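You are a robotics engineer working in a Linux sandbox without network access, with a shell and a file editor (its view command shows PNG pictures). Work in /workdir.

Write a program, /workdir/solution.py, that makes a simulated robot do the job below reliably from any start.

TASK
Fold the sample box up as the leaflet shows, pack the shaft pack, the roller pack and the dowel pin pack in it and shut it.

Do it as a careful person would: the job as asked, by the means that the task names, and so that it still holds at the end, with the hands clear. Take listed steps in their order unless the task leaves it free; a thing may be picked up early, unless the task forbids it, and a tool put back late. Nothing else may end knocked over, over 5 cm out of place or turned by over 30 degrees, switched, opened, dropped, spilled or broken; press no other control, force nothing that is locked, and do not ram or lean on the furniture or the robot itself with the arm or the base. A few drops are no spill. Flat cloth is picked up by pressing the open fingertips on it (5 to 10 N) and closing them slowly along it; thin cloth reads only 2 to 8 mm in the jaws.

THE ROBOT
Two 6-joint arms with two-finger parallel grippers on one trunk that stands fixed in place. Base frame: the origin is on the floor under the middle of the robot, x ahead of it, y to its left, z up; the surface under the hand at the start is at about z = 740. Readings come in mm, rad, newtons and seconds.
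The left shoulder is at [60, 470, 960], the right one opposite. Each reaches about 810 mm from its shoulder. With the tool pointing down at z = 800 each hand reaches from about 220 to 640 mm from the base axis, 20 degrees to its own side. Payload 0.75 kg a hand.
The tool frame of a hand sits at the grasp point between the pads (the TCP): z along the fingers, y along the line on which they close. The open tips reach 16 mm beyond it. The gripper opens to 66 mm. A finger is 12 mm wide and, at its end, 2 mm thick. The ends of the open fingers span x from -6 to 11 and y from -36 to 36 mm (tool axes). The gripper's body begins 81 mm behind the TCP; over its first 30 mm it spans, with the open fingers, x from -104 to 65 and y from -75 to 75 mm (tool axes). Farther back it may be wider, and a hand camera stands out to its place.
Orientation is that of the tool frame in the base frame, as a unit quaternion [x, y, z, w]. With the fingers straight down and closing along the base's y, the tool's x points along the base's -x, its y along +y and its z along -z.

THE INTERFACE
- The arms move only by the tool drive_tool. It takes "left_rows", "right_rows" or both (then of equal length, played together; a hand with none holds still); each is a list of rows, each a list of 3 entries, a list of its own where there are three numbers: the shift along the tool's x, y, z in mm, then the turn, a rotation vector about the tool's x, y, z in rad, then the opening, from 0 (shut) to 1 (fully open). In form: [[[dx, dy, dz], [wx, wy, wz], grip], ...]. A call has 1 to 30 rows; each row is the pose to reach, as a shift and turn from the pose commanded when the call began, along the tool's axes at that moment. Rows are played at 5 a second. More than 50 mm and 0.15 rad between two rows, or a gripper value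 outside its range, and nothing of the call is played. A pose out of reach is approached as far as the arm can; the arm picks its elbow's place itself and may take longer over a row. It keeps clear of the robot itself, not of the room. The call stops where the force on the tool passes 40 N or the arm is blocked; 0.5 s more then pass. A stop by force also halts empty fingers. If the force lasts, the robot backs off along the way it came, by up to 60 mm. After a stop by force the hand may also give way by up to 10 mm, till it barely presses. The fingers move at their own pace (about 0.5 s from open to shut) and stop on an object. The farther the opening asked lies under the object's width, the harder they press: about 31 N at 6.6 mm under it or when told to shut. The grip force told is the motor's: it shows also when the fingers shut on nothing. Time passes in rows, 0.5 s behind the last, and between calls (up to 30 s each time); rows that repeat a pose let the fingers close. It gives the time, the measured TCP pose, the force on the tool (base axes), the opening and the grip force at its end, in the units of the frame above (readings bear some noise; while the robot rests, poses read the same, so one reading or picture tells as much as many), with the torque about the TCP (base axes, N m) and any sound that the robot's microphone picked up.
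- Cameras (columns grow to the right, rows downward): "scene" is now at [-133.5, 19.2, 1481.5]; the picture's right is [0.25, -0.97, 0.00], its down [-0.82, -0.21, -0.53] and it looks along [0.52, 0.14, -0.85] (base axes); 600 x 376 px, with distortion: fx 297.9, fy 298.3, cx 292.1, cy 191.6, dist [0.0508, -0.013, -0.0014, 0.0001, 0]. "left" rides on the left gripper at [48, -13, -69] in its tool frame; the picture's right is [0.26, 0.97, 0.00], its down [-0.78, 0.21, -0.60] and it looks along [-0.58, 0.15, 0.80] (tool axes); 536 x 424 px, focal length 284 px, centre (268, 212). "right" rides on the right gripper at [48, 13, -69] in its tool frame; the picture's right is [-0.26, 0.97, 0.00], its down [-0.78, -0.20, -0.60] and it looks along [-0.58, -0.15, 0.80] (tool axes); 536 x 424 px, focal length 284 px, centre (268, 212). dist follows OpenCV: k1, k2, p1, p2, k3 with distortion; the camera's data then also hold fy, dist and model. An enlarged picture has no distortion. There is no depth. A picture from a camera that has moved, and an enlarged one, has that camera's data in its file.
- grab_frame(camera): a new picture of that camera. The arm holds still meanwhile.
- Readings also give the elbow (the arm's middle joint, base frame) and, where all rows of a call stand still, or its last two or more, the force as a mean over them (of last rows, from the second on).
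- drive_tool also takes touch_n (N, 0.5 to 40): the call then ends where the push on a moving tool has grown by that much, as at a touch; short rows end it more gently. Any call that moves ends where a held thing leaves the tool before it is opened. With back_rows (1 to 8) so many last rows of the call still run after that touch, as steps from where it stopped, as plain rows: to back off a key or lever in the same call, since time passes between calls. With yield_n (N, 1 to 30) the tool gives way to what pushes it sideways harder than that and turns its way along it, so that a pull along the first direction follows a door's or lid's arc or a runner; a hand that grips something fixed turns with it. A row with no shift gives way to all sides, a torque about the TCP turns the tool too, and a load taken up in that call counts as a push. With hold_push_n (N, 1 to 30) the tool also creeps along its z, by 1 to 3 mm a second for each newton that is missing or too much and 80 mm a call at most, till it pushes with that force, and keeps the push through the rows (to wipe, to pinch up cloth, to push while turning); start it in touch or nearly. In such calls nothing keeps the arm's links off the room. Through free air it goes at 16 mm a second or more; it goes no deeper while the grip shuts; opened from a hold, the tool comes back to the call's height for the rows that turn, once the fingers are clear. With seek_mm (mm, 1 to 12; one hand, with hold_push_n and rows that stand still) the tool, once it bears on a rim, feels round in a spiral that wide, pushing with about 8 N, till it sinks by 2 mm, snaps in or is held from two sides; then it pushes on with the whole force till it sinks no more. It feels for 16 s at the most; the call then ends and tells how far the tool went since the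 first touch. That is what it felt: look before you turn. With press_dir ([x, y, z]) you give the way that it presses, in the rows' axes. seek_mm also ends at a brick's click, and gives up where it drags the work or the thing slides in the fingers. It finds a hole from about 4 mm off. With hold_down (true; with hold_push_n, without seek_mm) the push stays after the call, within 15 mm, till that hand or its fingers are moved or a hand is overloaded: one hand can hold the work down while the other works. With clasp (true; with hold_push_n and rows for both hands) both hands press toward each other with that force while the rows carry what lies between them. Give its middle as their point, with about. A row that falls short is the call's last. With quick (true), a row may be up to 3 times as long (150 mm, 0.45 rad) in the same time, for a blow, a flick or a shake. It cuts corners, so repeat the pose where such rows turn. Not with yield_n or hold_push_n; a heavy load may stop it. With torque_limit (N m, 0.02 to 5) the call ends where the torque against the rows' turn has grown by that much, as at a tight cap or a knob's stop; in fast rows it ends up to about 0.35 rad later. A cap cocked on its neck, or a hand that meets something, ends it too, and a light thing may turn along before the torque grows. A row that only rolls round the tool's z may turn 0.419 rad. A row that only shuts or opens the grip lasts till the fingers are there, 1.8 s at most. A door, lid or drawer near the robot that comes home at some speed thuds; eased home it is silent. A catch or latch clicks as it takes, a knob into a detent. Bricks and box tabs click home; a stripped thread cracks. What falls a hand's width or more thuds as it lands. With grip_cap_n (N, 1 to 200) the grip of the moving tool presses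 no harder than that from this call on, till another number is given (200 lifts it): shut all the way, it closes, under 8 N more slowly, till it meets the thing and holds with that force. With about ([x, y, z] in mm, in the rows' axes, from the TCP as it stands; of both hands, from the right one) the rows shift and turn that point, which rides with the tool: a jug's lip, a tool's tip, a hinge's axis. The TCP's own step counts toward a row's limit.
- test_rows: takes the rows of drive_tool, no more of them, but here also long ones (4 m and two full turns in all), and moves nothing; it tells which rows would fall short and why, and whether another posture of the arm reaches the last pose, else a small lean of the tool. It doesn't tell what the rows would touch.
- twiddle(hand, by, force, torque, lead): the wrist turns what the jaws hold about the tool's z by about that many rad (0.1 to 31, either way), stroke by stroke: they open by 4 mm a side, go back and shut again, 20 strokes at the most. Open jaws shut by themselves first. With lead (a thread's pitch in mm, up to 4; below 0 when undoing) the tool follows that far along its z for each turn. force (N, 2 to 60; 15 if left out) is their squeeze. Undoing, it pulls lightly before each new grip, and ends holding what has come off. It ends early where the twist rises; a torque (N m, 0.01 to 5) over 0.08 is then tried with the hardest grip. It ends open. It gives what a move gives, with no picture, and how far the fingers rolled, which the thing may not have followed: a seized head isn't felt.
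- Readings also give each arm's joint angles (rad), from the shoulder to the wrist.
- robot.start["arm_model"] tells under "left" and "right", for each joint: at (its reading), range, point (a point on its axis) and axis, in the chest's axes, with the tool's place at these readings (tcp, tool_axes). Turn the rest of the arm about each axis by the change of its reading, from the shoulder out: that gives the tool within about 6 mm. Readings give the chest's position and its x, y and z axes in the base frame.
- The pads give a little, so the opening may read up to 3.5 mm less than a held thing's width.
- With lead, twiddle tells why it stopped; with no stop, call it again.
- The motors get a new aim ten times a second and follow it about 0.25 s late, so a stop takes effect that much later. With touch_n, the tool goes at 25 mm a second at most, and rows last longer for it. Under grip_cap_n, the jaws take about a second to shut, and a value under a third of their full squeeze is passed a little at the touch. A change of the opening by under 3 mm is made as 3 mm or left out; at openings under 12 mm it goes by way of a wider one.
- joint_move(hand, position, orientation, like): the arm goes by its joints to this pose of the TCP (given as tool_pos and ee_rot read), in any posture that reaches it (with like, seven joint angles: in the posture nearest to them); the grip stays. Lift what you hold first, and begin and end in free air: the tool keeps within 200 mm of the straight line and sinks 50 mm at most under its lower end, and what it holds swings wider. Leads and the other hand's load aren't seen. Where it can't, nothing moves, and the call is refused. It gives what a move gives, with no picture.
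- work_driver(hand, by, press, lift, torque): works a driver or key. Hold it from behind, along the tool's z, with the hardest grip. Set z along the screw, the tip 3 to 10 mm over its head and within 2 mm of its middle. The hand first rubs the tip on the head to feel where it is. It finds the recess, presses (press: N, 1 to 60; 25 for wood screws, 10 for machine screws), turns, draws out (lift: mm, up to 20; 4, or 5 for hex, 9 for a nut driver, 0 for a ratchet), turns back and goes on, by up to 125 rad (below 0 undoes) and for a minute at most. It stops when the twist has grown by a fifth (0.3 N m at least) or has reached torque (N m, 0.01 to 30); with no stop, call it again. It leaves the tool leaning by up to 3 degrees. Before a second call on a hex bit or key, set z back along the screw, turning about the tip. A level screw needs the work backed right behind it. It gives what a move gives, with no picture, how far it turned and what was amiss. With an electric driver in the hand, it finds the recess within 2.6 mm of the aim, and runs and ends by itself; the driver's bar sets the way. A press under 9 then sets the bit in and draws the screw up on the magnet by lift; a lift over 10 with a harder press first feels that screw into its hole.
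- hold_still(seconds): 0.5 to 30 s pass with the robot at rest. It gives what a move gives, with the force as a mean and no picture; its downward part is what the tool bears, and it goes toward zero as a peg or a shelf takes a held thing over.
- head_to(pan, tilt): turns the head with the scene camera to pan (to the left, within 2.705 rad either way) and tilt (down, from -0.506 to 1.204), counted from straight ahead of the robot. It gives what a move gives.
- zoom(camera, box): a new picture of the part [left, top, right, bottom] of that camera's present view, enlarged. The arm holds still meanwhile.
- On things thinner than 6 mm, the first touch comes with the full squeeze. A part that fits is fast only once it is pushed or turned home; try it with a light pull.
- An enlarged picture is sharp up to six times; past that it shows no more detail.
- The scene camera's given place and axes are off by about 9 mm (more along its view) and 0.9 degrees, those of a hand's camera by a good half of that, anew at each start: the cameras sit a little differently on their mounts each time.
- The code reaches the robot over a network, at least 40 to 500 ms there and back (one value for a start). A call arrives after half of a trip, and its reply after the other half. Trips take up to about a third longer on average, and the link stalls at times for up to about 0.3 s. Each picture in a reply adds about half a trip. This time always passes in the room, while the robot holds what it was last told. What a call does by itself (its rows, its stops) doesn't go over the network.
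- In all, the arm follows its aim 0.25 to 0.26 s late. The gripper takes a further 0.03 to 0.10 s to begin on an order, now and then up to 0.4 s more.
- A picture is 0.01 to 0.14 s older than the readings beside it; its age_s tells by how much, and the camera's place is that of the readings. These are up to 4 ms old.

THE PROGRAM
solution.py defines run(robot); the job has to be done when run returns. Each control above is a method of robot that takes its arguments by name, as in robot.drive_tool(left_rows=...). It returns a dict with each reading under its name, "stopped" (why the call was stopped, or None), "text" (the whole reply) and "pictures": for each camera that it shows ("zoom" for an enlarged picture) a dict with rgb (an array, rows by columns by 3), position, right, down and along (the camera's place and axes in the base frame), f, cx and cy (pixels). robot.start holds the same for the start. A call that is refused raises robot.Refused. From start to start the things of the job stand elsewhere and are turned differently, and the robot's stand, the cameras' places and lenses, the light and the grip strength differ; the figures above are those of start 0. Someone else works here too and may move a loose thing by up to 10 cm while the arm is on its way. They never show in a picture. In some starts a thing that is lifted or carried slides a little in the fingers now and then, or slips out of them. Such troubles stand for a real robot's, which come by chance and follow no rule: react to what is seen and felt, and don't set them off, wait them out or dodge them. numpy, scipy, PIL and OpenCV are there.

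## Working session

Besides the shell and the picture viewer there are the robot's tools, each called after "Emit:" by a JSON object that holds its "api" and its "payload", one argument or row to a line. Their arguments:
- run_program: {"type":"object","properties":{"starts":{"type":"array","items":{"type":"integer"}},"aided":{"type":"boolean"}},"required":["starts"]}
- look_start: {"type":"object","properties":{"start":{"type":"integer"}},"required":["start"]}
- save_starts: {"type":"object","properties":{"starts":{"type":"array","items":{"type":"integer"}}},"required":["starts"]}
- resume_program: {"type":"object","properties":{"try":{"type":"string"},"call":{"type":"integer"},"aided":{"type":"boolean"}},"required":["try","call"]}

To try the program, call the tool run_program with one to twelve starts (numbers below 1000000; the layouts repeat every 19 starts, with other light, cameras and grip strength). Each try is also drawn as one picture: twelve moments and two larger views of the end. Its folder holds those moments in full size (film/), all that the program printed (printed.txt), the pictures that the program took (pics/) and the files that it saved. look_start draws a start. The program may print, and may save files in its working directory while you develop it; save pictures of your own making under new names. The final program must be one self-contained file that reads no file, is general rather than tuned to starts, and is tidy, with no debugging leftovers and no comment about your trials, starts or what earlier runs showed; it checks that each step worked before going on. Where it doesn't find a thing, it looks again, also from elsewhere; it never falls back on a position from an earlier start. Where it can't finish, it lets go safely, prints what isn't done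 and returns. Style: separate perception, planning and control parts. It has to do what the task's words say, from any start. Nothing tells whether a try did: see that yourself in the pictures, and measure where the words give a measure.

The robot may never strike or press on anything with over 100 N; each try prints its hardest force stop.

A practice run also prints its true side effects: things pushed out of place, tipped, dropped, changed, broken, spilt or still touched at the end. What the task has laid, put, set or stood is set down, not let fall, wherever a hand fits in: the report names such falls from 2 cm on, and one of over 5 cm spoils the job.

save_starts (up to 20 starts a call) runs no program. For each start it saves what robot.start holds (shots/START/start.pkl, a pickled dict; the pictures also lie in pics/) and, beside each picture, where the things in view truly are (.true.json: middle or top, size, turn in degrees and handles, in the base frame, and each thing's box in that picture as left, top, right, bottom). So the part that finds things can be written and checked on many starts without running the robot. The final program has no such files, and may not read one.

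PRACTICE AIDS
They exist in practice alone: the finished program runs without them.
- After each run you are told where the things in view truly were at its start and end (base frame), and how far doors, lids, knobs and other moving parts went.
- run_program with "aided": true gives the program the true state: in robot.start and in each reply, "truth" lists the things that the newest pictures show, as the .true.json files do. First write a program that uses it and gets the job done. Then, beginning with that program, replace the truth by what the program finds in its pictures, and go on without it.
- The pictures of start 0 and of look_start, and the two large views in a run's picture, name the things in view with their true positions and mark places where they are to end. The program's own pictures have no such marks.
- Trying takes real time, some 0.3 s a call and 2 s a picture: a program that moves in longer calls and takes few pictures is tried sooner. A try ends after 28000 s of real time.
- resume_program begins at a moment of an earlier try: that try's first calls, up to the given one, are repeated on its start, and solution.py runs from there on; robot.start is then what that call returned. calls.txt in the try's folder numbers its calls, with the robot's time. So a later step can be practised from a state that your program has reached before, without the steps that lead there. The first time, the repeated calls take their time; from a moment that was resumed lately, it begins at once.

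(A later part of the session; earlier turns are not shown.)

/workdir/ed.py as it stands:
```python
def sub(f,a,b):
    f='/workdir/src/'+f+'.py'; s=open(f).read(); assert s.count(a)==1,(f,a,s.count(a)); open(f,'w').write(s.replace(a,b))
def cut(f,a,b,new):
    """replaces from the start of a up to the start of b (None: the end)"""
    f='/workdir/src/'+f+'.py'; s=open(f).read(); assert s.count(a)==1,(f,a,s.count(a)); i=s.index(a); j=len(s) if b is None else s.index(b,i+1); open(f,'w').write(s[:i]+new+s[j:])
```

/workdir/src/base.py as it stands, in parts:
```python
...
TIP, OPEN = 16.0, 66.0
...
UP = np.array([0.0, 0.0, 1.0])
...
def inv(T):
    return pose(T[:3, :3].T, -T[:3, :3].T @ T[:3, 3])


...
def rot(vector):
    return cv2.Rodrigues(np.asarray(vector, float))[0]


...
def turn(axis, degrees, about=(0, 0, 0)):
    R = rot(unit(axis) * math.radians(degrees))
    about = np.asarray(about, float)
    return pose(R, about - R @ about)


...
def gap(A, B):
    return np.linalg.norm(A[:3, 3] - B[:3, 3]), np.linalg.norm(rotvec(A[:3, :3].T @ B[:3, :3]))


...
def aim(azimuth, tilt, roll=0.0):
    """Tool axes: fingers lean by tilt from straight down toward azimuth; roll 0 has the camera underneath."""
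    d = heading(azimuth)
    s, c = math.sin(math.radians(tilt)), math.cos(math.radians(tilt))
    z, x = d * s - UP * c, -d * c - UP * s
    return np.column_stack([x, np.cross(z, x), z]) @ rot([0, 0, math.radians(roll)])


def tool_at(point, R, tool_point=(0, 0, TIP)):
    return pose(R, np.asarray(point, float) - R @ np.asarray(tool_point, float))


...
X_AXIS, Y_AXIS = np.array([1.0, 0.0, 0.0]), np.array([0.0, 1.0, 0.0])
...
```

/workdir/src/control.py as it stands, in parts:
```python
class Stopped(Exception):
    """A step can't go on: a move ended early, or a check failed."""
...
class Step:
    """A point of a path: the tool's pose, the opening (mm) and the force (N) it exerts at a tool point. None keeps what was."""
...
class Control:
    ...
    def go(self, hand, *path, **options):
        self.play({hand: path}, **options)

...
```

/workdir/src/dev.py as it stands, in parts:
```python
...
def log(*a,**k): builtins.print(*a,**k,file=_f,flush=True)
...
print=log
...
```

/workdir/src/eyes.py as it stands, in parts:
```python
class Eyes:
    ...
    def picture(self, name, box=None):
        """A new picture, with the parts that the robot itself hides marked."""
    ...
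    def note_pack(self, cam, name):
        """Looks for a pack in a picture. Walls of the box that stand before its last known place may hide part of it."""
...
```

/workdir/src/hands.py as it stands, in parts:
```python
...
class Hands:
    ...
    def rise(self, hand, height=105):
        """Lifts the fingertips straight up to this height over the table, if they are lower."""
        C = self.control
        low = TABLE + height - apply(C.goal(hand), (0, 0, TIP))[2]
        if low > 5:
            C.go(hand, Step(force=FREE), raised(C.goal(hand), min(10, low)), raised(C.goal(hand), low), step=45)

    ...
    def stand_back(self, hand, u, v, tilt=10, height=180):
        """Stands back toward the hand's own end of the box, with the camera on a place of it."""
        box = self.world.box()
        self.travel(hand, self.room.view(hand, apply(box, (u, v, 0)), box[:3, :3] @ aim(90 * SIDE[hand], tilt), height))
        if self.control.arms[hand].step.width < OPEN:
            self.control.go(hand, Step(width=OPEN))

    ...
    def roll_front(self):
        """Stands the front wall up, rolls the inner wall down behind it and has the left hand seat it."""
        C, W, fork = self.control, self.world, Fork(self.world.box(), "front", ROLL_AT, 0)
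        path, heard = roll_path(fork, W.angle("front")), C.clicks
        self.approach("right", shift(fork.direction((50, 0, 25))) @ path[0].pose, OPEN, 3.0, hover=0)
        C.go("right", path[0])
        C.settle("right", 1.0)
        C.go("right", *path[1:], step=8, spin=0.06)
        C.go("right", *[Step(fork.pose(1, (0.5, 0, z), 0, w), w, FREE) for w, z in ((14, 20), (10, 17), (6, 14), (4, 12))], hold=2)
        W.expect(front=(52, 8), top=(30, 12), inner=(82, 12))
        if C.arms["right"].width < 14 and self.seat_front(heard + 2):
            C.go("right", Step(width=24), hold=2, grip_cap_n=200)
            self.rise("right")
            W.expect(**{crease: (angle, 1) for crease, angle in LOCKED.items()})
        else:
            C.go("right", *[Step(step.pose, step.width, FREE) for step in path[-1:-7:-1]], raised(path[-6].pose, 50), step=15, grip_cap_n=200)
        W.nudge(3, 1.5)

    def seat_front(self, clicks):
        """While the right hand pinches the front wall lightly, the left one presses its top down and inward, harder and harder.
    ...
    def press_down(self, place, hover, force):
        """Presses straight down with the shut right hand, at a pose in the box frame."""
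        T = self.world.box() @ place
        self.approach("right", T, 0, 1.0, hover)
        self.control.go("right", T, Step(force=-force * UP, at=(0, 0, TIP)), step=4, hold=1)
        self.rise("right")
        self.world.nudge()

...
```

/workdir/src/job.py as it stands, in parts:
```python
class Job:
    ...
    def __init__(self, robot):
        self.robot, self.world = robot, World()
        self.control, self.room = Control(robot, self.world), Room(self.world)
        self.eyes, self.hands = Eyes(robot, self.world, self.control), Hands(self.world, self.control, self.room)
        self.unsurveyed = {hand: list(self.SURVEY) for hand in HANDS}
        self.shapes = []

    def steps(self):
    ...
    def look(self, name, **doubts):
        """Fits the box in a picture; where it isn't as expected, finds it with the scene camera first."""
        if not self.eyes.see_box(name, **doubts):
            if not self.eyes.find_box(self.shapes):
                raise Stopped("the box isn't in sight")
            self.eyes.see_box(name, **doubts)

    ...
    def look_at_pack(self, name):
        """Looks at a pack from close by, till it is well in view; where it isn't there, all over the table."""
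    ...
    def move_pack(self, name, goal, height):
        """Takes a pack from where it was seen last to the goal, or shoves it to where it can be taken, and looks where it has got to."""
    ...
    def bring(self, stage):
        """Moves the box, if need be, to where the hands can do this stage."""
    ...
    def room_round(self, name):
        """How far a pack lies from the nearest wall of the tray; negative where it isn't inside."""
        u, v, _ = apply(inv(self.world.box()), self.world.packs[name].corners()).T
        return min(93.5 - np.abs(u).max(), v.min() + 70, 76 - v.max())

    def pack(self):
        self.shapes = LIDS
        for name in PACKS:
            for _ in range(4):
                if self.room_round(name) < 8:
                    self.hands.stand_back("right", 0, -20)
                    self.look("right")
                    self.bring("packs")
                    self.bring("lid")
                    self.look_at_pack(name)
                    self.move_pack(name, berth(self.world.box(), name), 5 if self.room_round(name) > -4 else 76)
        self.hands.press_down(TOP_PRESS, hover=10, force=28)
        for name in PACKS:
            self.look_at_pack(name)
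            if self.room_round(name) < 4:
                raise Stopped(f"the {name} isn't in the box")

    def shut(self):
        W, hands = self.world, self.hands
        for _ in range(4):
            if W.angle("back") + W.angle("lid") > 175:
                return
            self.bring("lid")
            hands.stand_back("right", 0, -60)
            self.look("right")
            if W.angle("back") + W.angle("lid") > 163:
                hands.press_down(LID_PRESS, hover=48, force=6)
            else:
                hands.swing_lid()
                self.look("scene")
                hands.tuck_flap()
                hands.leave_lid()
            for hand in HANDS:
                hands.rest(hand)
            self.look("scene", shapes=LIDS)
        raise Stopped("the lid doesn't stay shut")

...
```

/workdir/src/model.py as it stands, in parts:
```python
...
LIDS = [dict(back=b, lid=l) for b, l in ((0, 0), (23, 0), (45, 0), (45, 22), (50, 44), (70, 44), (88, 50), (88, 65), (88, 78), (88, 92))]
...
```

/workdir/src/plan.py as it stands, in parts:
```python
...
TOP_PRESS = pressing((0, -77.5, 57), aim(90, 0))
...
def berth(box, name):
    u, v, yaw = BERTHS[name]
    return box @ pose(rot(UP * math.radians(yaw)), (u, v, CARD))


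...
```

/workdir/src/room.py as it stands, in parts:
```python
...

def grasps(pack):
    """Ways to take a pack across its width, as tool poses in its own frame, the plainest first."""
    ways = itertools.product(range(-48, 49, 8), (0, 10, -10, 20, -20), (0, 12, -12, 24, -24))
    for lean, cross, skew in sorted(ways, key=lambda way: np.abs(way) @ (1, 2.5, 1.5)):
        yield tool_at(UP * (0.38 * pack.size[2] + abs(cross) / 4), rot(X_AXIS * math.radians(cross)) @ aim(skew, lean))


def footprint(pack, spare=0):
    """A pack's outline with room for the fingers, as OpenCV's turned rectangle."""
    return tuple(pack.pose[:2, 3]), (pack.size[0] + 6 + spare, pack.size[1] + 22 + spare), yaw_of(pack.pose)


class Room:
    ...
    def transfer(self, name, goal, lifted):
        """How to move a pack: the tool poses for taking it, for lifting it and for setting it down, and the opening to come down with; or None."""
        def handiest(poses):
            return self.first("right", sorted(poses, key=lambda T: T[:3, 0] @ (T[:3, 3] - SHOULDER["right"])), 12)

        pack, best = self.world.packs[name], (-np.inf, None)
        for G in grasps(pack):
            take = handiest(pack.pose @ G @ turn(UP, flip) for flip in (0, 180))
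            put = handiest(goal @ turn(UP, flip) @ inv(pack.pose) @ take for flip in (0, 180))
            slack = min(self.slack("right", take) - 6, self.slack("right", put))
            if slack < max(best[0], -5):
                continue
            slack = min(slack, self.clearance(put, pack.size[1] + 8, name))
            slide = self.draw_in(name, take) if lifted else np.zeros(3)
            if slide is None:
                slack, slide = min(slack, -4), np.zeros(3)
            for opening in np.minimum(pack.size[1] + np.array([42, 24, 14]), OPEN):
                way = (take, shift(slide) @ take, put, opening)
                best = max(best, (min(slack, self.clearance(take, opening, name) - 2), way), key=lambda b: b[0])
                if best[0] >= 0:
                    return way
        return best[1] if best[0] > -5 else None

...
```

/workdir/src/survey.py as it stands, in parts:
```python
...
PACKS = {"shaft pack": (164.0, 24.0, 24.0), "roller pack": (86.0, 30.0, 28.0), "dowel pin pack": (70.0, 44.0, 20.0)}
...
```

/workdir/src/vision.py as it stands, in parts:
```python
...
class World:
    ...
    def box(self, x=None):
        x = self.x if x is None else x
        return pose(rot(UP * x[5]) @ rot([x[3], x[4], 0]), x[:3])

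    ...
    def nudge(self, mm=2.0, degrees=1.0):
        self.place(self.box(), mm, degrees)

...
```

```bash
cd /workdir && python3 - <<'E'
from ed import *
cut('job','    def pack(self):','    def shut(self):','''    def stow(self, name):
        """Lays a pack in its berth. The wings pass close by the shaft's ends, so that is measured against the walls."""
        W = self.world
        for wanted in (8, 8, 6, 4, 3, None):
            self.hands.stand_back("right", 0, -20)
            self.look("right")
            inside = self.room_round(name) > -4
            if inside and name == "shaft pack":
                self.eyes.note_pack(self.eyes.picture("right"), name)
            if self.room_round(name) >= (wanted or 0):
                self.stowed[name] = inv(W.box()) @ W.packs[name].pose
                return
            if wanted:
                if not inside:
                    self.bring("packs")
                    self.bring("lid")
                    self.look_at_pack(name)
                for other, T in self.stowed.items():
                    W.packs[other].pose = W.box() @ T
                self.move_pack(name, berth(W.box(), name), 5 if inside else 76)
        raise Stopped(f"the {name} doesn't get into the box")

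    def pack(self):
        self.shapes = LIDS
        for name in PACKS:
            if name not in self.stowed:
                self.stow(name)
        self.hands.press_down(TOP_PRESS, hover=10, force=28)

''')
sub('job','        self.shapes = []\n','        self.shapes, self.stowed = [], {}\n')
sub('hands','''        self.rise("right")
        self.world.nudge()

    def raise_back''','''        self.rise("right")
        self.control.go("right", Step(width=OPEN))
        self.world.nudge()

    def raise_back''')
cut('room','def grasps(pack):','def footprint','''def grasps(pack):
    """Ways to take a pack across its width, the plainest first: the tool's pose in its frame before and after the jaws have squared it."""
    ways = itertools.product(range(-48, 49, 8), (0, 10, -10, 20, -20), (0, 12, -12, 24, -24))
    for lean, cross, skew in sorted(ways, key=lambda way: np.abs(way) @ (1, 2.5, 1.5)):
        yield [tool_at(UP * (0.38 * pack.size[2] + abs(cross) / 4), rot(X_AXIS * math.radians(cross)) @ aim(a, lean)) for a in (skew, 0)]


''')
sub('room','''        for G in grasps(pack):
            take = handiest(pack.pose @ G @ turn(UP, flip) for flip in (0, 180))
            put = handiest(goal @ turn(UP, flip) @ inv(pack.pose) @ take for flip in (0, 180))
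''','''        for G, squared in grasps(pack):
            take = handiest(pack.pose @ G @ turn(UP, flip) for flip in (0, 180))
            puts = [goal @ turn(UP, flip) @ squared @ inv(pack.pose @ G) @ take for flip in (0, 180)]
            put = handiest(puts) if lifted else min(puts, key=lambda T: gap(T, take)[1])
''')
E
cat ed.py; grep -n "def shut" -B3 -A3 src/job.py; grep -n "def footprint" -B4 src/room.py; ./lg 60 32 'checkpoint fold_ears' 75 | cut -c1-200
```

```text
def sub(f,a,b):
    f='/workdir/src/'+f+'.py'; s=open(f).read(); assert s.count(a)==1,(f,a,s.count(a)); open(f,'w').write(s.replace(a,b))
def cut(f,a,b,new):
    """replaces from the start of a up to the start of b (None: the end)"""
    f='/workdir/src/'+f+'.py'; s=open(f).read(); assert s.count(a)==1,(f,a,s.count(a)); i=s.index(a); j=len(s) if b is None else s.index(b,i+1); open(f,'w').write(s[:i]+new+s[j:])
276-                self.stow(name)
277-        self.hands.press_down(TOP_PRESS, hover=10, force=28)
278-
279:    def shut(self):
280-        W, hands = self.world, self.hands
281-        for _ in range(4):
282-            if W.angle("back") + W.angle("lid") > 175:
24-    for lean, cross, skew in sorted(ways, key=lambda way: np.abs(way) @ (1, 2.5, 1.5)):
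25-        yield [tool_at(UP * (0.38 * pack.size[2] + abs(cross) / 4), rot(X_AXIS * math.radians(cross)) @ aim(a, lean)) for a in (skew, 0)]
26-
27-
28:def footprint(pack, spare=0):
== checkpoint fold_ears call 308 t=446.6
> lift_edge inner 14 #308 t=447
 #320 t=466 lift right s=0.83 n=114 z=2 [411.4 2.9 0. ] err=[-0.6 2.9 0. ] inner=9/14
> curl_front #320 t=466
 #334 t=484 fold_front scene s=0.93 n=240 z=3 [410.7 1.6 0.4] err=[-1.3 1.6 0.4] front=19 top=6~5/1 inner=12~5/16
 #335 t=484 fold_front right s=0.84 n=100 z=3 [410.8 1.7 0.3] err=[-1.2 1.7 0.3] front=19 top=5~4/1 inner=12~4/16
> fold_knee #335 t=484
 #344 t=501 fold_front scene s=0.92 n=187 z=0 [411.1 1.8 0.5] err=[-0.9 1.8 0.5] front=6/9 top=6~8/9 inner=80~12/84
 #345 t=501 fold_front right s=0.93 n=99 z=5 [411. 2.1 0.4] err=[-1. 2.1 0.4] front=7 top=15~6/9 inner=86~6
> roll_front #345 t=501
> seat_front 2 #353 t=517
 EXTRA 367 ['stopped in row 2 (left hand): the force on the tool passed its limit at 40 N (the readings are from after the stop); the commanded pose is now the measured o
 EXTRA 371 ['stopped in row 2 (left hand): the force on the tool passed its limit at 40 N (the readings are from after the stop); the commanded pose is now the measured o
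 EXTRA 373 ['stopped in row 8 (left hand): the force on the tool passed its limit at 44 N (the readings are from after the stop); the commanded pose is now the measured o
 EXTRA 375 ['stopped in row 10 (left hand): the force on the tool passed its limit at 40 N (the readings are from after the stop); the commanded pose is now the measured 
 EXTRA 386 ['stopped in row 2 (left hand): the force on the tool passed its limit at 40 N (the readings are from after the stop); the commanded pose is now the measured o
 EXTRA 392 ['stopped in row 2 (left hand): the force on the tool passed its limit at 42 N (the readings are from after the stop); the commanded pose is now the measured o
 EXTRA 394 ['stopped in row 9 (left hand): the force on the tool passed its limit at 41 N (the readings are from after the stop); the commanded pose is now the measured o
 EXTRA 405 ['stopped in row 3 (left hand): the force on the tool passed its limit at 40 N (the readings are from after the stop); the commanded pose is now the measured o
 -> False
 RESHAPED {'front': (52, 90), 'top': (30, 79), 'inner': (82, 101)}
 #414 t=598 fold_front scene NOFIT [411. 2.1 0.4] err=[ 2. -21.9 -0.6] front=90~8/52 top=79~12/38 inner=101~12/80
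 #416 t=598 find_box scene s=0.94 n=229 z=3 [408.1 25.5 1.3] err=[-0.9 1.5 0.3] front=51 top=41~5/38 inner=77~5/80
 #417 t=598 fold_front scene s=0.94 n=220 z=2 [408.1 25.5 1.3] err=[-0.9 1.5 0.3] front=51 top=43~4/38 inner=75~4/80
 #418 t=598 fold_front right s=0.75 n=106 z=7 [408.5 26.1 1.4] err=[-0.5 2.1 0.4] front=51 top=41~4/38 inner=76~4/80
 stand [409.4 -1.8 -0.8] ['front'] 14
> drag [409.4 -1.8 740. 179.2 0. ] #418 t=598
 #427 t=612 bring scene s=0.94 n=216 z=3 [406.4 -2.6 2.2] err=[-1.6 1.4 0.2] front=51 top=43~3/38 inner=75~3/80
 #428 t=612 bring right s=0.72 n=103 z=3 [406.7 -2. 2.3] err=[-1.3 2. 0.3] front=51 top=42~3/38 inner=76~3/80
> hold base back #428 t=612
 #433 t=618 hold right s=0.75 n=92 z=6 [407.6 -0.8 2.2] err=[-0.4 4.2 0.2] front=51 top=41~3/38 inner=76~3/80
> roll_front #433 t=618
> seat_front 2 #439 t=630
 EXTRA 453 ['stopped in row 2 (left hand): the force on the tool passed its limit at 40 N (the readings are from after the stop); the commanded pose is now the measured o
 EXTRA 455 ['stopped in row 7 (left hand): the force on the tool passed its limit at 40 N (the readings are from after the stop); the commanded pose is now the measured o
 EXTRA 457 ['stopped in row 7 (left hand): the force on the tool passed its limit at 40 N (the readings are from after the stop); the commanded pose is now the measured o
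 EXTRA 459 ['stopped in row 8 (left hand): the force on the tool passed its limit at 45 N (the readings are from after the stop); the commanded pose is now the measured o
 EXTRA 461 ['stopped in row 9 (left hand): the force on the tool passed its limit at 41 N (the readings are from after the stop); the commanded pose is now the measured o
 EXTRA 472 ['stopped in row 2 (left hand): the force on the tool passed its limit at 40 N (the readings are from after the stop); the commanded pose is now the measured o
 EXTRA 474 ['stopped in row 7 (left hand): the force on the tool passed its limit at 41 N (the readings are from after the stop); the commanded pose is now the measured o
 EXTRA 478 ['stopped in row 2 (left hand): the force on the tool passed its limit at 42 N (the readings are from after the stop); the commanded pose is now the measured o
 EXTRA 480 ['stopped in row 9 (left hand): the force on the tool passed its limit at 44 N (the readings are from after the stop); the commanded pose is now the measured o
 -> False
 RESHAPED {'front': (52, 90), 'top': (30, 79), 'inner': (82, 101)}
 #498 t=711 fold_front scene NOFIT [407.6 -0.8 2.2] err=[ 1.6 -24.8 -0.8] front=90~8/52 top=79~12/39 inner=101~12/78
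 #500 t=711 find_box scene s=0.94 n=225 z=2 [405.2 25.6 3.6] err=[-0.8 1.6 0.6] front=51 top=42~5/39 inner=76~5/78
 #501 t=711 fold_front scene s=0.94 n=214 z=1 [405.3 25.6 3.6] err=[-0.7 1.6 0.6] front=51 top=45~4/39 inner=73~4/78
 #502 t=711 fold_front right s=0.75 n=107 z=4 [405.3 26. 3.6] err=[-0.7 2. 0.6] front=51 top=43~4/39 inner=75~4/78
 stand [409.4 -1.8 -0.8] ['front'] 14
> drag [409.4 -1.8 740. 179.2 0. ] #502 t=711
 #511 t=725 bring scene s=0.90 n=225 z=3 [405.4 -7.9 5.6] err=[-1.6 2.1 -0.4] front=50 top=44~3/39 inner=74~3/78
 #512 t=725 bring right s=0.75 n=110 z=2 [405.7 -7.4 5.7] err=[-1.3 2.6 -0.3] front=51 top=43~3/39 inner=74~3/78
> drag [409.4 -1.8 740. 179.2 0. ] #512 t=725
 #523 t=740 bring scene s=0.94 n=252 z=2 [414.4 -2.8 1. ] err=[-1.6 2.2 0. ] front=50 top=44~3/39 inner=73~3/78
 #524 t=740 bring right s=0.75 n=100 z=2 [414.7 -2.3 1. ] err=[-1.3 2.7 0. ] front=50 top=43~3/39 inner=74~3/78
> hold base back #524 t=740
 #529 t=746 hold right s=0.75 n=91 z=1 [415.7 -0.9 1. ] err=[-0.3 4.1 -0. ] front=50 top=43~3/39 inner=74~3/78
> roll_front #529 t=746
> seat_front 2 #537 t=761
 EXTRA 551 ['stopped in row 2 (left hand): the force on the tool passed its limit at 40 N (the readings are from after the stop); the commanded pose is now the measured o
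 EXTRA 553 ['stopped in row 6 (left hand): the force on the tool passed its limit at 42 N (the readings are from after the stop); the commanded pose is now the measured o
 EXTRA 555 ['stopped in row 7 (left hand): the force on the tool passed its limit at 40 N (the readings are from after the stop); the commanded pose is now the measured o
 EXTRA 557 ['stopped in row 8 (left hand): the force on the tool passed its limit at 42 N (the readings are from after the stop); the commanded pose is now the measured o
 EXTRA 559 ['stopped in row 9 (left hand): the force on the tool passed its limit at 43 N (the readings are from after the stop); the commanded pose is now the measured o
 EXTRA 572 ['stopped in row 2 (left hand): the force on the tool passed its limit at 40 N (the readings are from after the stop); the commanded pose is now the measured o
 EXTRA 574 ['stopped in row 7 (left hand): the force on the tool passed its limit at 42 N (the readings are from after the stop); the commanded pose is now the measured o
 EXTRA 576 ['stopped in row 7 (left hand): the force on the tool passed its limit at 40 N (the readings are from after the stop); the commanded pose is now the measured o
 EXTRA 578 ['stopped in row 9 (left hand): the force on the tool passed its limit at 48 N (the readings are from after the stop); the commanded pose is now the measured o
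 EXTRA 591 ['stopped in row 3 (left hand): the force on the tool passed its limit at 40 N (the readings are from after the stop); the commanded pose is now the measured o
 EXTRA 594 [('left hand out of reach, approached as far as the arm can', 'row 1 (row 1: the arm would meet the other arm; short by 6.0 mm and 0.017 rad)')]
 EXTRA 595 [('left hand out of reach, approached as far as the arm can', 'row 1 (row 1: the arm would meet the other arm; short by 12.0 mm and 0.017 rad)')]
Trying again, since row 1 (row 1: the arm would meet the other arm; short by 12.0 mm and 0.017 rad).
> withdraw #595 t=836
 EXTRA 596 [('left hand out of reach, approached as far as the arm can', 'row 1 (row 1: the arm would meet the other arm; short by 14.0 mm and 0.035 rad)')]
 #607 t=853 find_box scene s=0.95 n=254 z=2 [415.2 -5.7 -0.7] err=[-0.8 2.3 0.3] front=51 top=43~5 inner=75~5
```

```bash
cd /workdir && X=zzz W=150 ./mv_ 60 32 349 378 60 | sed 's/the force on the tool passed its limit at//; s/(the readings.*//' ; echo; X=zzz W=150 ./mv_ 60 35 294 312 60
```

```text
 .349 1814 r tip=[31.2 -130.9 24.4] d=[1.2 -2. 0.3] f=[0.8 2.1 -1.] w=65.6 F=13 g=0.2
 .350 1814 r tip=[31.7 -130.1 24.3] d=[1.7 -1.1 0.2] f=[1.4 2.9 -2.5] w=65.6 F=12 g=0.0
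 .351 1814 r tip=[32. -129.9 24.1] d=[2. -0.9 -0.] f=[1.3 3.3 -3.4] w=64.9 F=10 g=0.1
 .352 1815 r tip=[34.2 -73. 27.5] d=[4.2 2.3 7.8] f=[0.8 1.1 -7.6] w=17.0 F=13 g=8.2
 .353 1816 r tip=[34.3 -77. 24.9] d=[4.3 3. 11.4] f=[-1.3 -1.2 -5.] w=8.2 F=17 g=19.9
> seat_front 2 #353 t=517
 .354 1640 l tip=[0.5 51.2 103.1] d=[0.8 0.1 -1.9] f=[-2.9 3.2 2.3] w=1.7 F=6 g=0.1
 .356 1642 l tip=[-28. 166. 103.8] d=[-1.7 2. -0.9] f=[1. -0.9 1.1] w=66.0 F=11 g=0.1
 .358 1835 l tip=[-73.4 11.6 74.3] d=[-1.4 0.7 0.3] f=[1.8 -2.6 -1.8] w=0.0 F=4 g=24.4
 .359 1838 r tip=[34.2 -77.1 24.8] d=[4.2 2.9 11.3] f=[-1.3 -1.1 -4.7] w=8.2 F=15 g=19.9
 .360 1839 l tip=[-73.1 -77.5 71.5] d=[-1.1 1.8 -1.6] f=[-0.9 1.9 3.] w=0.0 F=14 g=24.3
 .361 1840 l tip=[-72.5 -79.8 72.4] d=[-0.5 -0.5 -0.6] f=[-0.3 0.8 1.9] w=0.0 F=14 g=24.0
 .362 1841 l tip=[-72.7 -77.7 60.1] d=[-0.7 1.6 0.1] f=[1.3 -2.2 -7.] w=0.0 F=13 g=24.5
 .363 1845 l tip=[-73.1 -76.9 60.1] d=[-0.5 0.8 0.] f=[-0.9 4.9 -14.3] w=0.0 F=20 g=24.4
 .364 1846 r tip=[34.4 -76.6 24.6] d=[4.4 3.4 11.1] f=[-2.3 -2.1 -3.8] w=8.2 F=14 g=19.8
 .365 1845 l tip=[-73.2 -76.7 59.8] d=[-0.1 0.1 -0.3] f=[-0.5 5. -21.6] w=0.0 F=34 g=24.4
 .366 1846 r tip=[34.5 -76.7 24.1] d=[4.5 3.3 10.6] f=[-3. -2.8 -3.1] w=8.5 F=12 g=20.2
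 EXTRA 367 ['stopped in row 2 (left hand):  40 N 
 .367 1845 l tip=[-70. -76. 62.5] d=[0. 0. 0.] f=[-1.4 2.4 9.2] w=0.0 F=2 g=0.0
 .368 1846 r tip=[34.5 -76.7 23.7] d=[0. -0.1 -0.] f=[-1.8 -1.8 2.5] w=8.5 F=14 g=19.8
 .369 1845 l tip=[-72.4 -75.2 59.5] d=[-1.4 1.4 -3.3] f=[-0.2 5.9 -27.7] w=0.0 F=38 g=0.1
 .370 1846 r tip=[34.4 -76.5 23.7] d=[-0. 0.2 0.] f=[-2.5 -2.5 3.2] w=8.5 F=14 g=20.0
 EXTRA 371 ['stopped in row 2 (left hand):  40 N 
 .371 1845 l tip=[-71.7 -75. 60.1] d=[0. 0. 0.] f=[0.4 -0.6 5.7] w=0.0 F=2 g=0.1
 .372 1846 r tip=[34.2 -76.6 23.8] d=[-0.1 0. 0.] f=[-0.7 -0.7 0.4] w=8.5 F=13 g=20.1
 EXTRA 373 ['stopped in row 8 (left hand):  44 N 
 .373 1845 l tip=[-71.8 -74.9 60.1] d=[0. 0. 0.] f=[0.2 -0.7 6.8] w=0.0 F=3 g=0.1
 .374 1846 r tip=[34.2 -77.1 23.6] d=[-0. -0.2 -0.2] f=[-0.5 -0.4 0.6] w=8.5 F=14 g=20.6
 EXTRA 375 ['stopped in row 10 (left hand):  40 N 
 .375 1845 l tip=[-71.9 -74.3 60.1] d=[0. 0. 0.] f=[0.2 -0.8 6.9] w=0.0 F=3 g=0.0
 .376 1846 r tip=[34. -77.1 23.4] d=[0. -0.2 -0.] f=[-0.3 -0.3 0.3] w=8.5 F=11 g=20.6
 .377 1847 l tip=[-73.4 -71.2 80.1] d=[-1.5 3.2 -5.1] f=[1.2 -2.5 2.1] w=0.0 F=7 g=0.0
 .378 1838 r tip=[34. -77. 23.4] d=[0.1 -0.1 -0.] f=[-0.3 -0.3 0.3] w=8.5 F=11 g=19.8

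 .294 1814 r tip=[32.3 -128.2 26.3] d=[2.3 0.7 2.2] f=[-0.3 0.8 -1.9] w=65.8 F=4 g=0.0
 .295 1814 r tip=[31.8 -128.1 24.6] d=[1.8 0.9 0.5] f=[0.6 1.4 -3.] w=65.5 F=6 g=0.0
 .296 1814 r tip=[31.8 -128.3 24.3] d=[1.8 0.7 0.3] f=[-0.9 0.3 -3.2] w=65.0 F=10 g=0.0
 .297 1815 r tip=[34.7 -71.5 31.3] d=[4.7 3.7 11.6] f=[-0.4 -0.2 -8.] w=21.8 F=12 g=25.2
 .298 1816 r tip=[34.5 -77.4 27.5] d=[4.5 2.6 14.] f=[1.7 1.7 -10.2] w=8.8 F=15 g=25.7
> seat_front 2 #298 t=454
 .299 1640 l tip=[-1.1 52.5 106.4] d=[-0.1 1.2 1.4] f=[1.8 -2.4 -1.9] w=1.3 F=5 g=0.0
 .301 1642 l tip=[-28.1 166.8 104.2] d=[-1.9 2.8 -0.4] f=[3. -3.1 -2.1] w=65.8 F=10 g=0.1
 .303 1835 l tip=[-73.8 10.5 74.3] d=[-1.8 0.4 0.3] f=[0.7 -1. 0.2] w=0.0 F=4 g=22.8
 .304 1838 r tip=[34.4 -77.7 27.] d=[4.4 2.3 13.5] f=[1.6 1.6 -9.5] w=8.3 F=14 g=13.2
 .305 1839 l tip=[-74. -77.9 72.2] d=[-2. 2.1 -0.8] f=[-2.4 5.2 5.9] w=0.0 F=14 g=22.9
 .306 1840 l tip=[-72.5 -80.7 73.5] d=[-0.5 -0.7 0.5] f=[-0.3 0.8 1.9] w=0.0 F=15 g=22.9
 .307 1841 l tip=[-73.9 -78.7 58.9] d=[-1.9 1.3 -1.1] f=[0.5 -0.8 -5.] w=0.0 F=15 g=22.7
 .308 1845 l tip=[-74. -78.2 58.5] d=[-0.1 0.5 -0.5] f=[-1.1 5.2 -15.] w=0.0 F=29 g=23.3
 .309 1846 r tip=[33.7 -77.8 22.9] d=[3.7 2.2 9.4] f=[0.2 0.4 -6.2] w=9.4 F=10 g=6.6
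 EXTRA 310 [('heard', 'click, click')]
 .310 1845 l tip=[-74.1 -77. 57.] d=[0.1 0.5 -0.9] f=[-0.5 5.1 -20.9] w=0.0 F=26 g=23.4
 .311 1846 r tip=[33.6 -77.6 21.6] d=[3.6 2.4 8.1] f=[-0.6 -0.4 -4.8] w=9.1 F=8 g=5.8
 .312 1847 l tip=[-74.6 -76.8 85.3] d=[-0.3 0.7 0.3] f=[-1.7 3.8 2.9] w=0.0 F=5 g=22.7
```

```bash
cd /workdir && ./lg 60 32 '#607 t=853' 60 | sed 's/the force on the tool passed its limit at//; s/(the readings.*//' | cut -c1-170 | head -40; cat src/control.py
```

```text
 #607 t=853 find_box scene s=0.95 n=254 z=2 [415.2 -5.7 -0.7] err=[-0.8 2.3 0.3] front=51 top=43~5 inner=75~5
 #608 shaft pack scene [ 538.8 -273.3 740. 178.8] m=0.94 seen=1.00 h=24.0 err=[-2.2 2.7 -0.2] z=752.0
 #608 roller pack scene [ 306.1 -278.9 740. 178.4] m=0.95 seen=1.00 h=28.0 err=[ 0.1 2.1 -0.6] z=754.0
 #608 dowel pin pack scene [ 401.9 -283.8 740. -0.7] m=0.94 seen=1.00 h=20.0 err=[-1.1 3.2 -0.7] z=750.0
> hold base back #608 t=853
 #613 t=862 hold right s=0.73 n=90 z=3 [416.3 -3.9 -0.7] err=[0.3 4.1 0.3] front=51 top=41~4/39 inner=76~5/79
> roll_front #613 t=862
> seat_front 2 #621 t=877
 EXTRA 630 [('left hand out of reach, approached as far as the arm can', 'row 1 (row 1: the arm would meet the other arm; short by 7.0 mm and 0.017 rad)')]
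 EXTRA 636 ['stopped in row 3 (left hand):  40 N 
 EXTRA 640 ['stopped in row 2 (left hand):  40 N 
 EXTRA 642 ['stopped in row 7 (left hand):  40 N 
 EXTRA 644 ['stopped in row 8 (left hand):  44 N 
 EXTRA 646 ['stopped in row 9 (left hand):  42 N 
 EXTRA 657 ['stopped in row 2 (left hand):  40 N 
 EXTRA 659 ['stopped in row 7 (left hand):  40 N 
 EXTRA 661 ['stopped in row 7 (left hand):  40 N 
 EXTRA 663 ['stopped in row 8 (left hand):  40 N 
 EXTRA 665 [('heard', 'click, click'), 'stopped in row 9 (left hand):  42 N 
 -> True
 #676 t=952 fold_front scene s=0.90 n=205 z=2 [417.3 -5.7 -1.6] err=[-0.7 2.3 0.4] front=89 top=79~7 inner=101~7
 #677 t=952 fold_front right s=0.91 n=120 z=4 [417.3 -5.6 -1.6] err=[-0.7 2.4 0.4] front=89 top=78~7 inner=101~7
== checkpoint fold_front call 677 t=952.2
> hold tray #677 t=952
 #682 t=959 hold left s=0.82 n=109 z=2 [416.3 -4.4 -2. ] err=[-1.7 3.6 0. ] F
> lift_edge flap 14 #682 t=959
 #693 t=978 lift left s=0.84 n=117 z=1 [416.6 -4.7 -1.9] err=[-1.4 3.3 0.1] F flap=18
> raise_back #693 t=978
 #703 t=1000 raise_back left NOFIT [416.6 -4.7 -1.9] err=[-1.4 3.3 0.1] F back=20~10/-0 lid=0~3/27 flap=18~8
 RESHAPED {'back': (20, 23)}
 #705 t=1000 find_box scene s=0.86 n=174 z=21 [416.6 -5.4 -1.7] err=[-1.4 2.6 0.3] F lid=27 flap=18
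 #706 t=1000 raise_back left s=0.80 n=67 z=2 [416.7 -5.1 -1.7] err=[-1.3 2.9 0.3] F lid=27 flap=18
 #707 t=1000 raise_back scene s=0.86 n=171 z=1 [416.9 -5.1 -1.7] err=[-1.1 2.9 0.3] F lid=27 flap=18
> raise_back #707 t=1000
 #718 t=1026 raise_back left NOFIT [416.9 -5.1 -1.7] err=[-1.1 2.9 0.3] F back=20~10/-0 lid=0~3/27 flap=18~8
 #720 t=1026 find_box scene s=0.86 n=171 z=20 [417.2 -5.3 -1.7] err=[-0.8 2.7 0.3] F lid=27 flap=18
 #721 t=1026 raise_back left s=0.81 n=64 z=2 [417.1 -5.1 -1.7] err=[-0.9 2.9 0.3] F lid=27 flap=18
 #722 t=1026 raise_back scene s=0.86 n=172 z=1 [417.1 -5.2 -1.7] err=[-0.9 2.8 0.3] F lid=27 flap=18
> raise_back #722 t=1026
 #732 t=1050 raise_back left NOFIT [417.1 -5.2 -1.7] err=[-0.9 2.8 0.3] F back=20~10/-0 flap=18~8


class Stopped(Exception):
    """A step can't go on: a move ended early, or a check failed."""


STIFFNESS = np.array([43.0, 265.0, 227.0, 120.0, 120.0, 10.4])
STICKY = np.array([False, True, True, False, False, False])


class Step:
    """A point of a path: the tool's pose, the opening (mm) and the force (N) it exerts at a tool point. None keeps what was."""

    def __init__(self, pose=None, width=None, force=None, at=None):
        self.pose, self.width, self.force, self.at = pose, width, force, at

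    def after(self, before):
        return Step(*(b if a is None else a for a, b in zip(vars(self).values(), vars(before).values())))

    def toward(self, other, t):
        force, at = ((1 - t) * np.asarray(a, float) + t * np.asarray(b, float) for a, b in ((self.force, other.force), (self.at, other.at)))
        return Step(blend(self.pose, other.pose, t), other.width, force, at)


def joints_near(hand, T, near):
    """Of the two wrist postures for a pose, the one nearer to the given joint angles."""
    q = joints_for(hand, T)
    if q is None:
        return None
    other = q * [1, 1, 1, 1, -1, 1] - np.array([0, 0, 0, 1, 0, 1]) * np.copysign(math.pi, q)
    return min((q, other), key=lambda c: np.abs(c - near)[3:].sum())


def lag(q, way):
    """How far the joints rest from their command, by friction and weight, after moving this way (-1 to 1 each)."""
    upper, fore = UPPER * math.sin(q[1] + CRANK), FORE * math.sin(q[1] + q[2])
    hand = WRIST * (math.sin(q[1] + q[2]) * math.cos(q[4]) + math.cos(q[1] + q[2]) * math.sin(q[4]) * math.cos(q[3]))
    rising = np.array([-0.07, 0.38, -0.15, -0.30, -0.22, -0.22])
    falling = np.array([0.13, 2.05 + 0.004 * (upper + fore - 500), 0.75 + 0.0035 * (fore + hand - 300), 0.05, 0.25, 0.25])
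    return np.radians(rising * (1 + way) + falling * (1 - way)) / 2


class Arm:
    """What is known of one arm: its readings and its last command."""

    def __init__(self, hand):
        self.hand = hand
        self.way, self.trim, self.step = np.zeros(6), np.zeros(6), Step(width=OPEN)
        self.q = self.read = self.width = self.force = self.command = self.wanted = self.driven = None

    def take(self, reply):
        h = self.hand
        self.q = np.delete(np.array(reply[h + "_joint angles"], float), 2)
        self.read = pose(forward(h, self.q)[0][:3, :3], reply[h + "_tool_pos"])
        self.width = reply[h + "_width"]
        self.force = np.array(reply.get(h + "_mean force", reply[h + "_ft_force"]))


class Control:
    """Moves the hands along true poses, making up for joint offsets, friction and the joints' give."""

    def __init__(self, robot, world):
        self.robot, self.world, self.carrying, self.clicks = robot, world, False, 0
        self.arms = {h: Arm(h) for h in HANDS}
        self.take(robot.start)
        self.restart()

    def take(self, reply):
        self.reply = reply
        self.clicks += str(reply.get("heard")).count("click")
        for arm in self.arms.values():
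            arm.take(reply)

    def call(self, control, **arguments):
        try:
            self.take(control(**arguments))
        except self.robot.Refused as refusal:
            raise Stopped(str(refusal)) from None

    def restart(self):
        """After a stop the robot sets both arms' commands anew, near the measured poses. The motors' torque tells how near."""
        for hand, arm in self.arms.items():
            strain = levers(hand, arm.q, (0, 0, 0)) @ arm.force / STIFFNESS + lag(arm.q, -0.35)
            arm.command, arm.wanted, arm.driven, arm.trim = forward(hand, arm.q - strain * STICKY)[0], arm.q.copy(), arm.q.copy(), np.zeros(6)
            arm.step = Step(self.tool(hand), arm.step.width, -max(arm.force[2] - 8, 0) * UP, (0, 0, TIP))

    def after_stop(self, moved):
        """A stop also relaxes a hand that stood still; if it was holding the card down, it presses again."""
        holding = {h: [arm.step] for h, arm in self.arms.items() if h not in moved and arm.step.force[2] < -10}
        self.restart()
        if holding:
            self.play(holding, step=6, hold=1, wary=True)

    def touch(self, hand, y=0.0):
        """Corrects what is believed of an arm whose fingertip (at this y of the tool) stands on the flat card."""
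        arm, offsets = self.arms[hand], {h: inv(self.tool(h)) @ self.goal(h) for h in HANDS}
        self.world.touch(hand, arm.q, arm.read, y)
        for h, offset in offsets.items():
            self.arms[h].step = Step(self.tool(h) @ offset).after(self.arms[h].step)

    def tool(self, hand):
        arm = self.arms[hand]
        return self.world.tool(hand, arm.q, arm.read)

    def goal(self, hand):
        return self.arms[hand].step.pose

    def miss(self, hand):
        """How far the fingertips are from where they should be."""
        return apply(self.tool(hand), (0, 0, TIP)) - apply(self.goal(hand), (0, 0, TIP))

    def readings_for(self, hand, T, near=None):
        q = joints_for(hand, T) if near is None else joints_near(hand, T, near)
        if q is None:
            raise Stopped(f"the {hand} hand can't reach {np.round(T[:3, 3])}")
        return q - self.world.joint_error(hand, q)

    def jump(self, hand, T):
        """Goes to a pose by the joints, through free air."""
        arm = self.arms[hand]
        q = self.readings_for(hand, T)
        way = np.clip((q - arm.q) / 0.01, -1, 1)
        C = forward(hand, q - lag(q, way))[0]
        self.call(self.robot.joint_move, hand=hand, position=C[:3, 3].tolist(), like=np.insert(q, 2, 0).tolist(),
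                  orientation=Rotation.from_matrix(C[:3, :3]).as_quat().tolist())
        trouble = self.reply["stopped"]
        if trouble:
            self.restart()
            raise Stopped(trouble)
        arm.command, arm.wanted, arm.driven, arm.way, arm.trim = C, q, q, way, np.zeros(6)
        arm.step = Step(T, force=np.zeros(3)).after(arm.step)

    def go(self, hand, *path, **options):
        self.play({hand: path}, **options)

    def settle(self, hand, within=2.0, tries=3, level=False):
        """Adds to the command what the joints fall short by, until the fingertips are in place (level: at any height) or push hard."""
        arm = self.arms[hand]
        for _ in range(tries):
            miss = self.miss(hand) * (1, 1, not level)
            spare = 34 - np.linalg.norm(arm.force)
            if np.linalg.norm(miss) < within or spare < 3:
                break
            error = self.readings_for(hand, shift(-miss) @ self.tool(hand) if level else self.goal(hand), arm.q) - arm.q
            reversing = STICKY & (error * arm.way < 0)
            clear = np.abs(error) > np.radians(np.where(reversing, 0.25, 0.05))
            arm.trim = arm.trim + error * (clear & ~reversing) * min(0.4 * spare / np.linalg.norm(miss), 1)
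            arm.way = np.where(clear, np.sign(error), arm.way)
            self.go(hand, Step(), hold=1, trimmed=True)

    def play(self, paths, step=30.0, spin=0.11, hold=0, trimmed=False, wary=False, **options):
        """Plays paths (poses or Steps) for one hand or both; step and spin are the most that a row moves.

        The joints' friction shows as force, so after a first force stop the rest is tried once more, slowly."""
        rows = self.rows(paths, step, spin, hold, trimmed)
        for first in range(0, len(next(iter(rows.values()))), 30):
            chunk = {h: r[first:first + 30] for h, r in rows.items()}
            arguments = {}
            for h, part in chunk.items():
                moves = [(inv(self.arms[h].command) @ row["command"], row["step"].width / OPEN) for row in part]
                arguments[h + "_rows"] = [[D[:3, 3].tolist(), rotvec(D[:3, :3]).tolist(), float(g)] for D, g in moves]
            self.call(self.robot.drive_tool, **arguments, **options)
            trouble = self.reply["stopped"] or next((v for k, v in self.reply.items() if "out of reach" in k), "")
            row, short = re.search(r"row (\d+)", trouble), re.search(r"short by ([\d.]+) mm", trouble)
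            played = int(row.group(1)) if row else 30
            for h, part in chunk.items():
                vars(self.arms[h]).update(part[:played or 1][-1])
            if self.reply["stopped"]:
                self.after_stop(paths)
            if trouble:
                strained = "passed its limit" in trouble and not wary
                harmless = ("left the tool" in trouble and not self.carrying) or (short and float(short.group(1)) < 8)
                if row is None or not (strained or harmless):
                    raise Stopped(trouble)
                rest = {h: [row["step"] for row in r[first + played - strained:]] for h, r in rows.items()}
                if rest[h]:
                    return self.play(rest, min(step, 6.0) if strained else step, spin, wary=wary or strained, **options)
                for h, r in rows.items():
                    self.arms[h].step = r[-1]["step"]
                return

    def rows(self, paths, step, spin, hold, trimmed):
        now = {h: self.arms[h].step for h in paths}
        dense = {h: [] for h in paths}
        for i in range(max(len(p) for p in paths.values())):
            entries = {h: p[min(i, len(p) - 1)] for h, p in paths.items()}
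            then = {h: (e if isinstance(e, Step) else Step(e)).after(now[h]) for h, e in entries.items()}
            sizes = [(*gap(now[h].pose, then[h].pose), np.linalg.norm(np.subtract(now[h].force, then[h].force))) for h in paths]
            count = max(1, math.ceil(np.max(np.array(sizes) / (step, spin, 5.0)) - 1e-6))
            for h in paths:
                dense[h] += [now[h].toward(then[h], k / count) for k in range(1, count + 1)]
            now = then
        rows = {h: [] for h in paths}
        for h in paths:
            arm = self.arms[h]
            q, last, way = arm.wanted, arm.driven, arm.way
            for k, s in enumerate(dense[h] + dense[h][-1:] * hold):
                q = self.readings_for(h, s.pose, q)
                trim = arm.trim * (1.0 if trimmed else max(0.0, 1 - (k + 1) / min(3, len(dense[h]))))
                driven = q + levers(h, q, s.at) @ s.force / STIFFNESS
                way = np.clip(way + (driven - last) / math.radians(0.08), -1, 1)
                command = forward(h, np.clip(driven + trim - lag(q, way), LIMITS[:, 0] + 0.01, LIMITS[:, 1] - 0.01))[0]
                rows[h].append(dict(command=command, step=s, wanted=q, driven=driven, way=way, trim=trim))
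                last = driven
        for h in paths:
            commands = [self.arms[h].command] + [row["command"] for row in rows[h]]
            if (np.array([gap(a, b) for a, b in zip(commands, commands[1:])]) > (48.0, 0.147)).any():
                if spin < 0.02:
                    raise Stopped(f"the {h} wrist would have to swing round")
                return self.rows(paths, step * 0.75, spin * 0.75, hold, trimmed)
        return rows
```

```bash
cd /workdir && grep -o "^  #[0-9]* t=[0-9]* [a-z_]*\|earB[LR]=[^ ]*" runs/060_start32/log.txt | tr '\n' ' ' | sed 's/  #/\n#/g' | sed -n '/^#33[0-9]/,/^#72/p' | awk '{k=$4" "$5; if(k!=p)print; p=k}'; python3 - <<'E'
import glob,re
for f in sorted(glob.glob('/workdir/runs/05[89]*/log.txt')+glob.glob('/workdir/runs/060*/log.txt')):
    t=open(f).read()
    for m in re.finditer(r'> seat_front.*?-> (True|False)',t,re.S):
        pre=re.findall(r' r tip=.*? w=([\d.]+) F=\d+ g=([\d.]+)',t[:m.start()])[-1]
        seq=re.findall(r' r tip=.*? w=([\d.]+) F=\d+ g=([\d.]+)',m[0])
        print(f[14:-8],m[1][0],'%s/%s |'%pre,' '.join(f'{float(g):.0f}' for w,g in seq[:24]))
E
```

```text
#334 t=484 fold_front earBR=80/86 earBL=92~5/85 
#414 t=598 fold_front earBR=80/85 earBL=92~5/85 
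#427 t=612 bring earBR=80/85 earBL=92~5/51 
#511 t=725 bring earBR=80/85 earBL=92~5/48 
#607 t=853 find_box earBR=80 earBL=92~5 
#613 t=862 hold earBR=80/85 earBL=92~5/48 
060_start24 T 8.3/19.9 | 14 7 7
060_start27 T 8.8/19.3 | 26 8 4 4 0 0 0 0 0 0 0 0 0 0 0 0 22 21 0 0 0 0 0 0
060_start28 T 12.0/25.3 | 14 6 6
060_start31 T 8.2/20.1 | 14 7 4 5
060_start32 F 8.2/19.9 | 20 20 20 20 20 20 21 21 20 20 20 20 21 21 21 21 21 21 20
060_start32 F 8.2/24.3 | 24 25 24 24 24 25 25 25 25 25 25 25 25 26 25 4 12 7
060_start32 T 8.2/24.1 | 24 24 24 24 24 24 24 25 24 24 24 25 24 24 25 24 25 24 24 25 24 24 0 0
060_start35 T 8.8/25.7 | 13 7 6
060_start36 T 8.1/32.2 | 14 7 4
060_start37 T 9.8/16.1 | 14 6 5 6 3
```

```bash
cd /workdir && grep -E "^(352|353|354|358|359|360|364|366)\b" runs/060_start32/calls.txt | cut -c1-330; head -3 runs/060_start32/calls.txt | cut -c1-200; grep -n "seat_front" runs/060_start31/log.txt; X=zzz W=150 ./mv_ 60 32 310 320 20;  X=zzz W=150 ./mv_ 60 32 480 497 30 | grep " r tip"; X=zzz W=150 ./mv_ 60 32 590 604 30 | grep " r tip"
```

```text
352 515.1 s drive_tool
353 517.4 s drive_tool
354 519.5 s drive_tool
358 524.8 s drive_tool
359 526.1 s drive_tool
360 527.5 s drive_tool
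364 532.9 s drive_tool
366 535.4 s drive_tool
1 1.8 s joint_move
2 4.1 s joint_move
3 5.4 s head_to
274:> seat_front 2 #286 t=505
277:   .291 seat_front:1835 l tip=[-74.3  11.3  74.3] d=[-2.3  0.5  0.3] f=[ 1.3 -1.6 -0.8] w=0.0 F=4 g=25.0
278:   .292 seat_front:1838 r tip=[ 34.4 -77.2  25.2] d=[ 4.4  2.8 11.7] f=[-0.5 -0.2 -6.5] w=8.4 F=9 g=13.7
279:   .293 seat_front:1839 l tip=[-73.5 -78.   72.1] d=[-1.5  1.4 -0.9] f=[ 0.2 -0.2  1.6] w=0.0 F=15 g=25.3
280:   .294 seat_front:1840 l tip=[-71.9 -80.6  72.8] d=[ 0.1 -1.3 -0.2] f=[-0.   0.2  0.8] w=0.0 F=16 g=25.1
281:   .295 seat_front:1840 l tip=[-70.8 -81.7  72.9] d=[ 1.2 -2.4 -0.2] f=[-0.1  0.1  1.3] w=0.0 F=18 g=24.9
282:   .296 seat_front:1840 l tip=[-71.8 -78.6  72.3] d=[ 0.2  0.7 -0.7] f=[ 0.4 -1.2  1.3] w=0.0 F=19 g=25.2
283:   .297 seat_front:1841 l tip=[-72.3 -77.4  60.9] d=[-0.3  2.   0.8] f=[ 1.1 -2.1 -6.9] w=0.0 F=14 g=25.0
284:   .298 seat_front:1845 l tip=[-72.7 -76.8  60.5] d=[-0.3  0.6 -0.4] f=[ -0.    2.9 -16.1] w=0.0 F=28 g=24.9
285:   .299 seat_front:1846 r tip=[ 34.4 -77.4  24.8] d=[ 4.4  2.6 11.3] f=[-1.8 -1.4 -4.7] w=8.8 F=9 g=7.2
286:   .300 seat_front:1845 l tip=[-72.9 -76.2  59.6] d=[-0.2  0.2 -0.6] f=[ -2.2   8.7 -20. ] w=0.0 F=37 g=25.3
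287:   .301 seat_front:1846 r tip=[ 34.3 -77.6  23.2] d=[4.3 2.4 9.7] f=[-3.2 -2.7 -2. ] w=9.3 F=7 g=4.5
289:   .302 seat_front:1845 l tip=[-73.2 -74.5  58.2] d=[-0.3  0.9 -0.8] f=[  0.5   3.5 -26.7] w=0.0 F=37 g=25.3
290:   .303 seat_front:1846 r tip=[ 34.2 -77.6  22.8] d=[4.2 2.4 9.3] f=[-3.2 -2.8 -1.3] w=9.3 F=3 g=4.6
291:   .304 seat_front:1847 l tip=[-72.6 -74.1  85. ] d=[ 0.3  1.3 -0.1] f=[-0.8  1.4  1.8] w=0.0 F=6 g=25.2
292:   .305 seat_front:1850 l tip=[-72.7  10.9  83.1] d=[-0.7  0.1 -0.9] f=[ 1.7 -2.6 -1.7] w=0.0 F=13 g=25.2
 .310 1736 r tip=[-1.6 -173.6 15.8] d=[-1.6 -1.6 1.4] f=[2.8 2.4 -3.3] w=66.0 F=4 g=0.1
 .311 1736 r tip=[-2.8 -173.3 13.5] d=[-2.8 -1.3 -0.9] f=[0.2 -0. -0.5] w=66.0 F=6 g=0.0
 .312 1736 r tip=[-0.7 -174.1 13.2] d=[-0.7 -2.1 -1.2] f=[0.1 0.1 0.3] w=66.0 F=8 g=0.1
 .313 1736 r tip=[0.4 -172.9 12.5] d=[0.4 -0.9 -1.9] f=[1. 1.1 -0.9] w=66.0 F=9 g=0.1
 .314 1737 r tip=[0.4 -171.7 2.3] d=[0.4 0.3 -0.1] f=[-2. -1.7 -12.8] w=66.0 F=17 g=0.1
 .315 1740 r tip=[-0.2 -164.5 2.4] d=[-0.9 0.8 -0.2] f=[-3. 2. -21.4] w=51.0 F=27 g=12.5
 .316 1743 r tip=[-0.9 -159.7 18.5] d=[-1.1 -0.4 -0.4] f=[-2.9 1.8 -20.8] w=48.3 F=32 g=11.8
 .317 1745 r tip=[0.3 -160.3 23.3] d=[0.1 -1. 1.5] f=[0.1 0.2 0.1] w=52.4 F=15 g=0.1
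 .318 1746 r tip=[-1.7 -145.1 119.5] d=[-1.9 -0.5 0.4] f=[1.4 1.2 1.9] w=66.0 F=7 g=0.0
 #320 t=466 2111 right s=0.83 n=114 z=2 [411.4 2.9 0.] err=[-0.6 2.9 0.] inner=9/14 sideR=86 earBR=80/86 earFR=86~5 sideL=85 earBL=92~5/85 earFL=86~5/
 .481 1846 r tip=[30.4 -76. 18.8] d=[-0.1 0.8 1.7] f=[0.2 0. -1.2] w=9.2 F=5 g=3.8
 .483 1838 r tip=[30.8 -75.2 19.1] d=[0.3 1.6 1.9] f=[0.2 -0.1 -1.3] w=8.8 F=4 g=11.8
 .490 1846 r tip=[32.4 -77.5 19.4] d=[1.9 -0.7 2.2] f=[0.2 0.5 -1.7] w=8.8 F=5 g=7.3
 .496 1823 r tip=[31. -60.5 114.6] d=[1. -0.6 -1.9] f=[-3.4 -3.3 2.9] w=65.6 F=5 g=0.1
 .593 1846 r tip=[32.7 -80.9 19.1] d=[1.3 -0.4 0.3] f=[-2.3 -1.9 1.9] w=8.5 F=13 g=24.3
 .593 1846 r tip=[32.7 -80.9 19.1] d=[1.3 -0.4 0.3] f=[-2.3 -1.9 1.9] w=8.5 F=13 g=24.3
 .597 1657 r tip=[29. -83.8 46.3] d=[-2.9 -2.4 -12.8] f=[-0. 0. 6.4] w=66.0 F=6 g=0.1
 .598 1658 r tip=[30.5 -82.3 148.7] d=[-1.4 -0.9 -11.2] f=[-2. -1.9 8.4] w=66.0 F=5 g=0.1
 .604 1662 r tip=[-166.4 -555.7 243.] d=[-1.4 0.7 -0.9] f=[-1. 0.1 2.7] w=66.0 F=6 g=0.1
```

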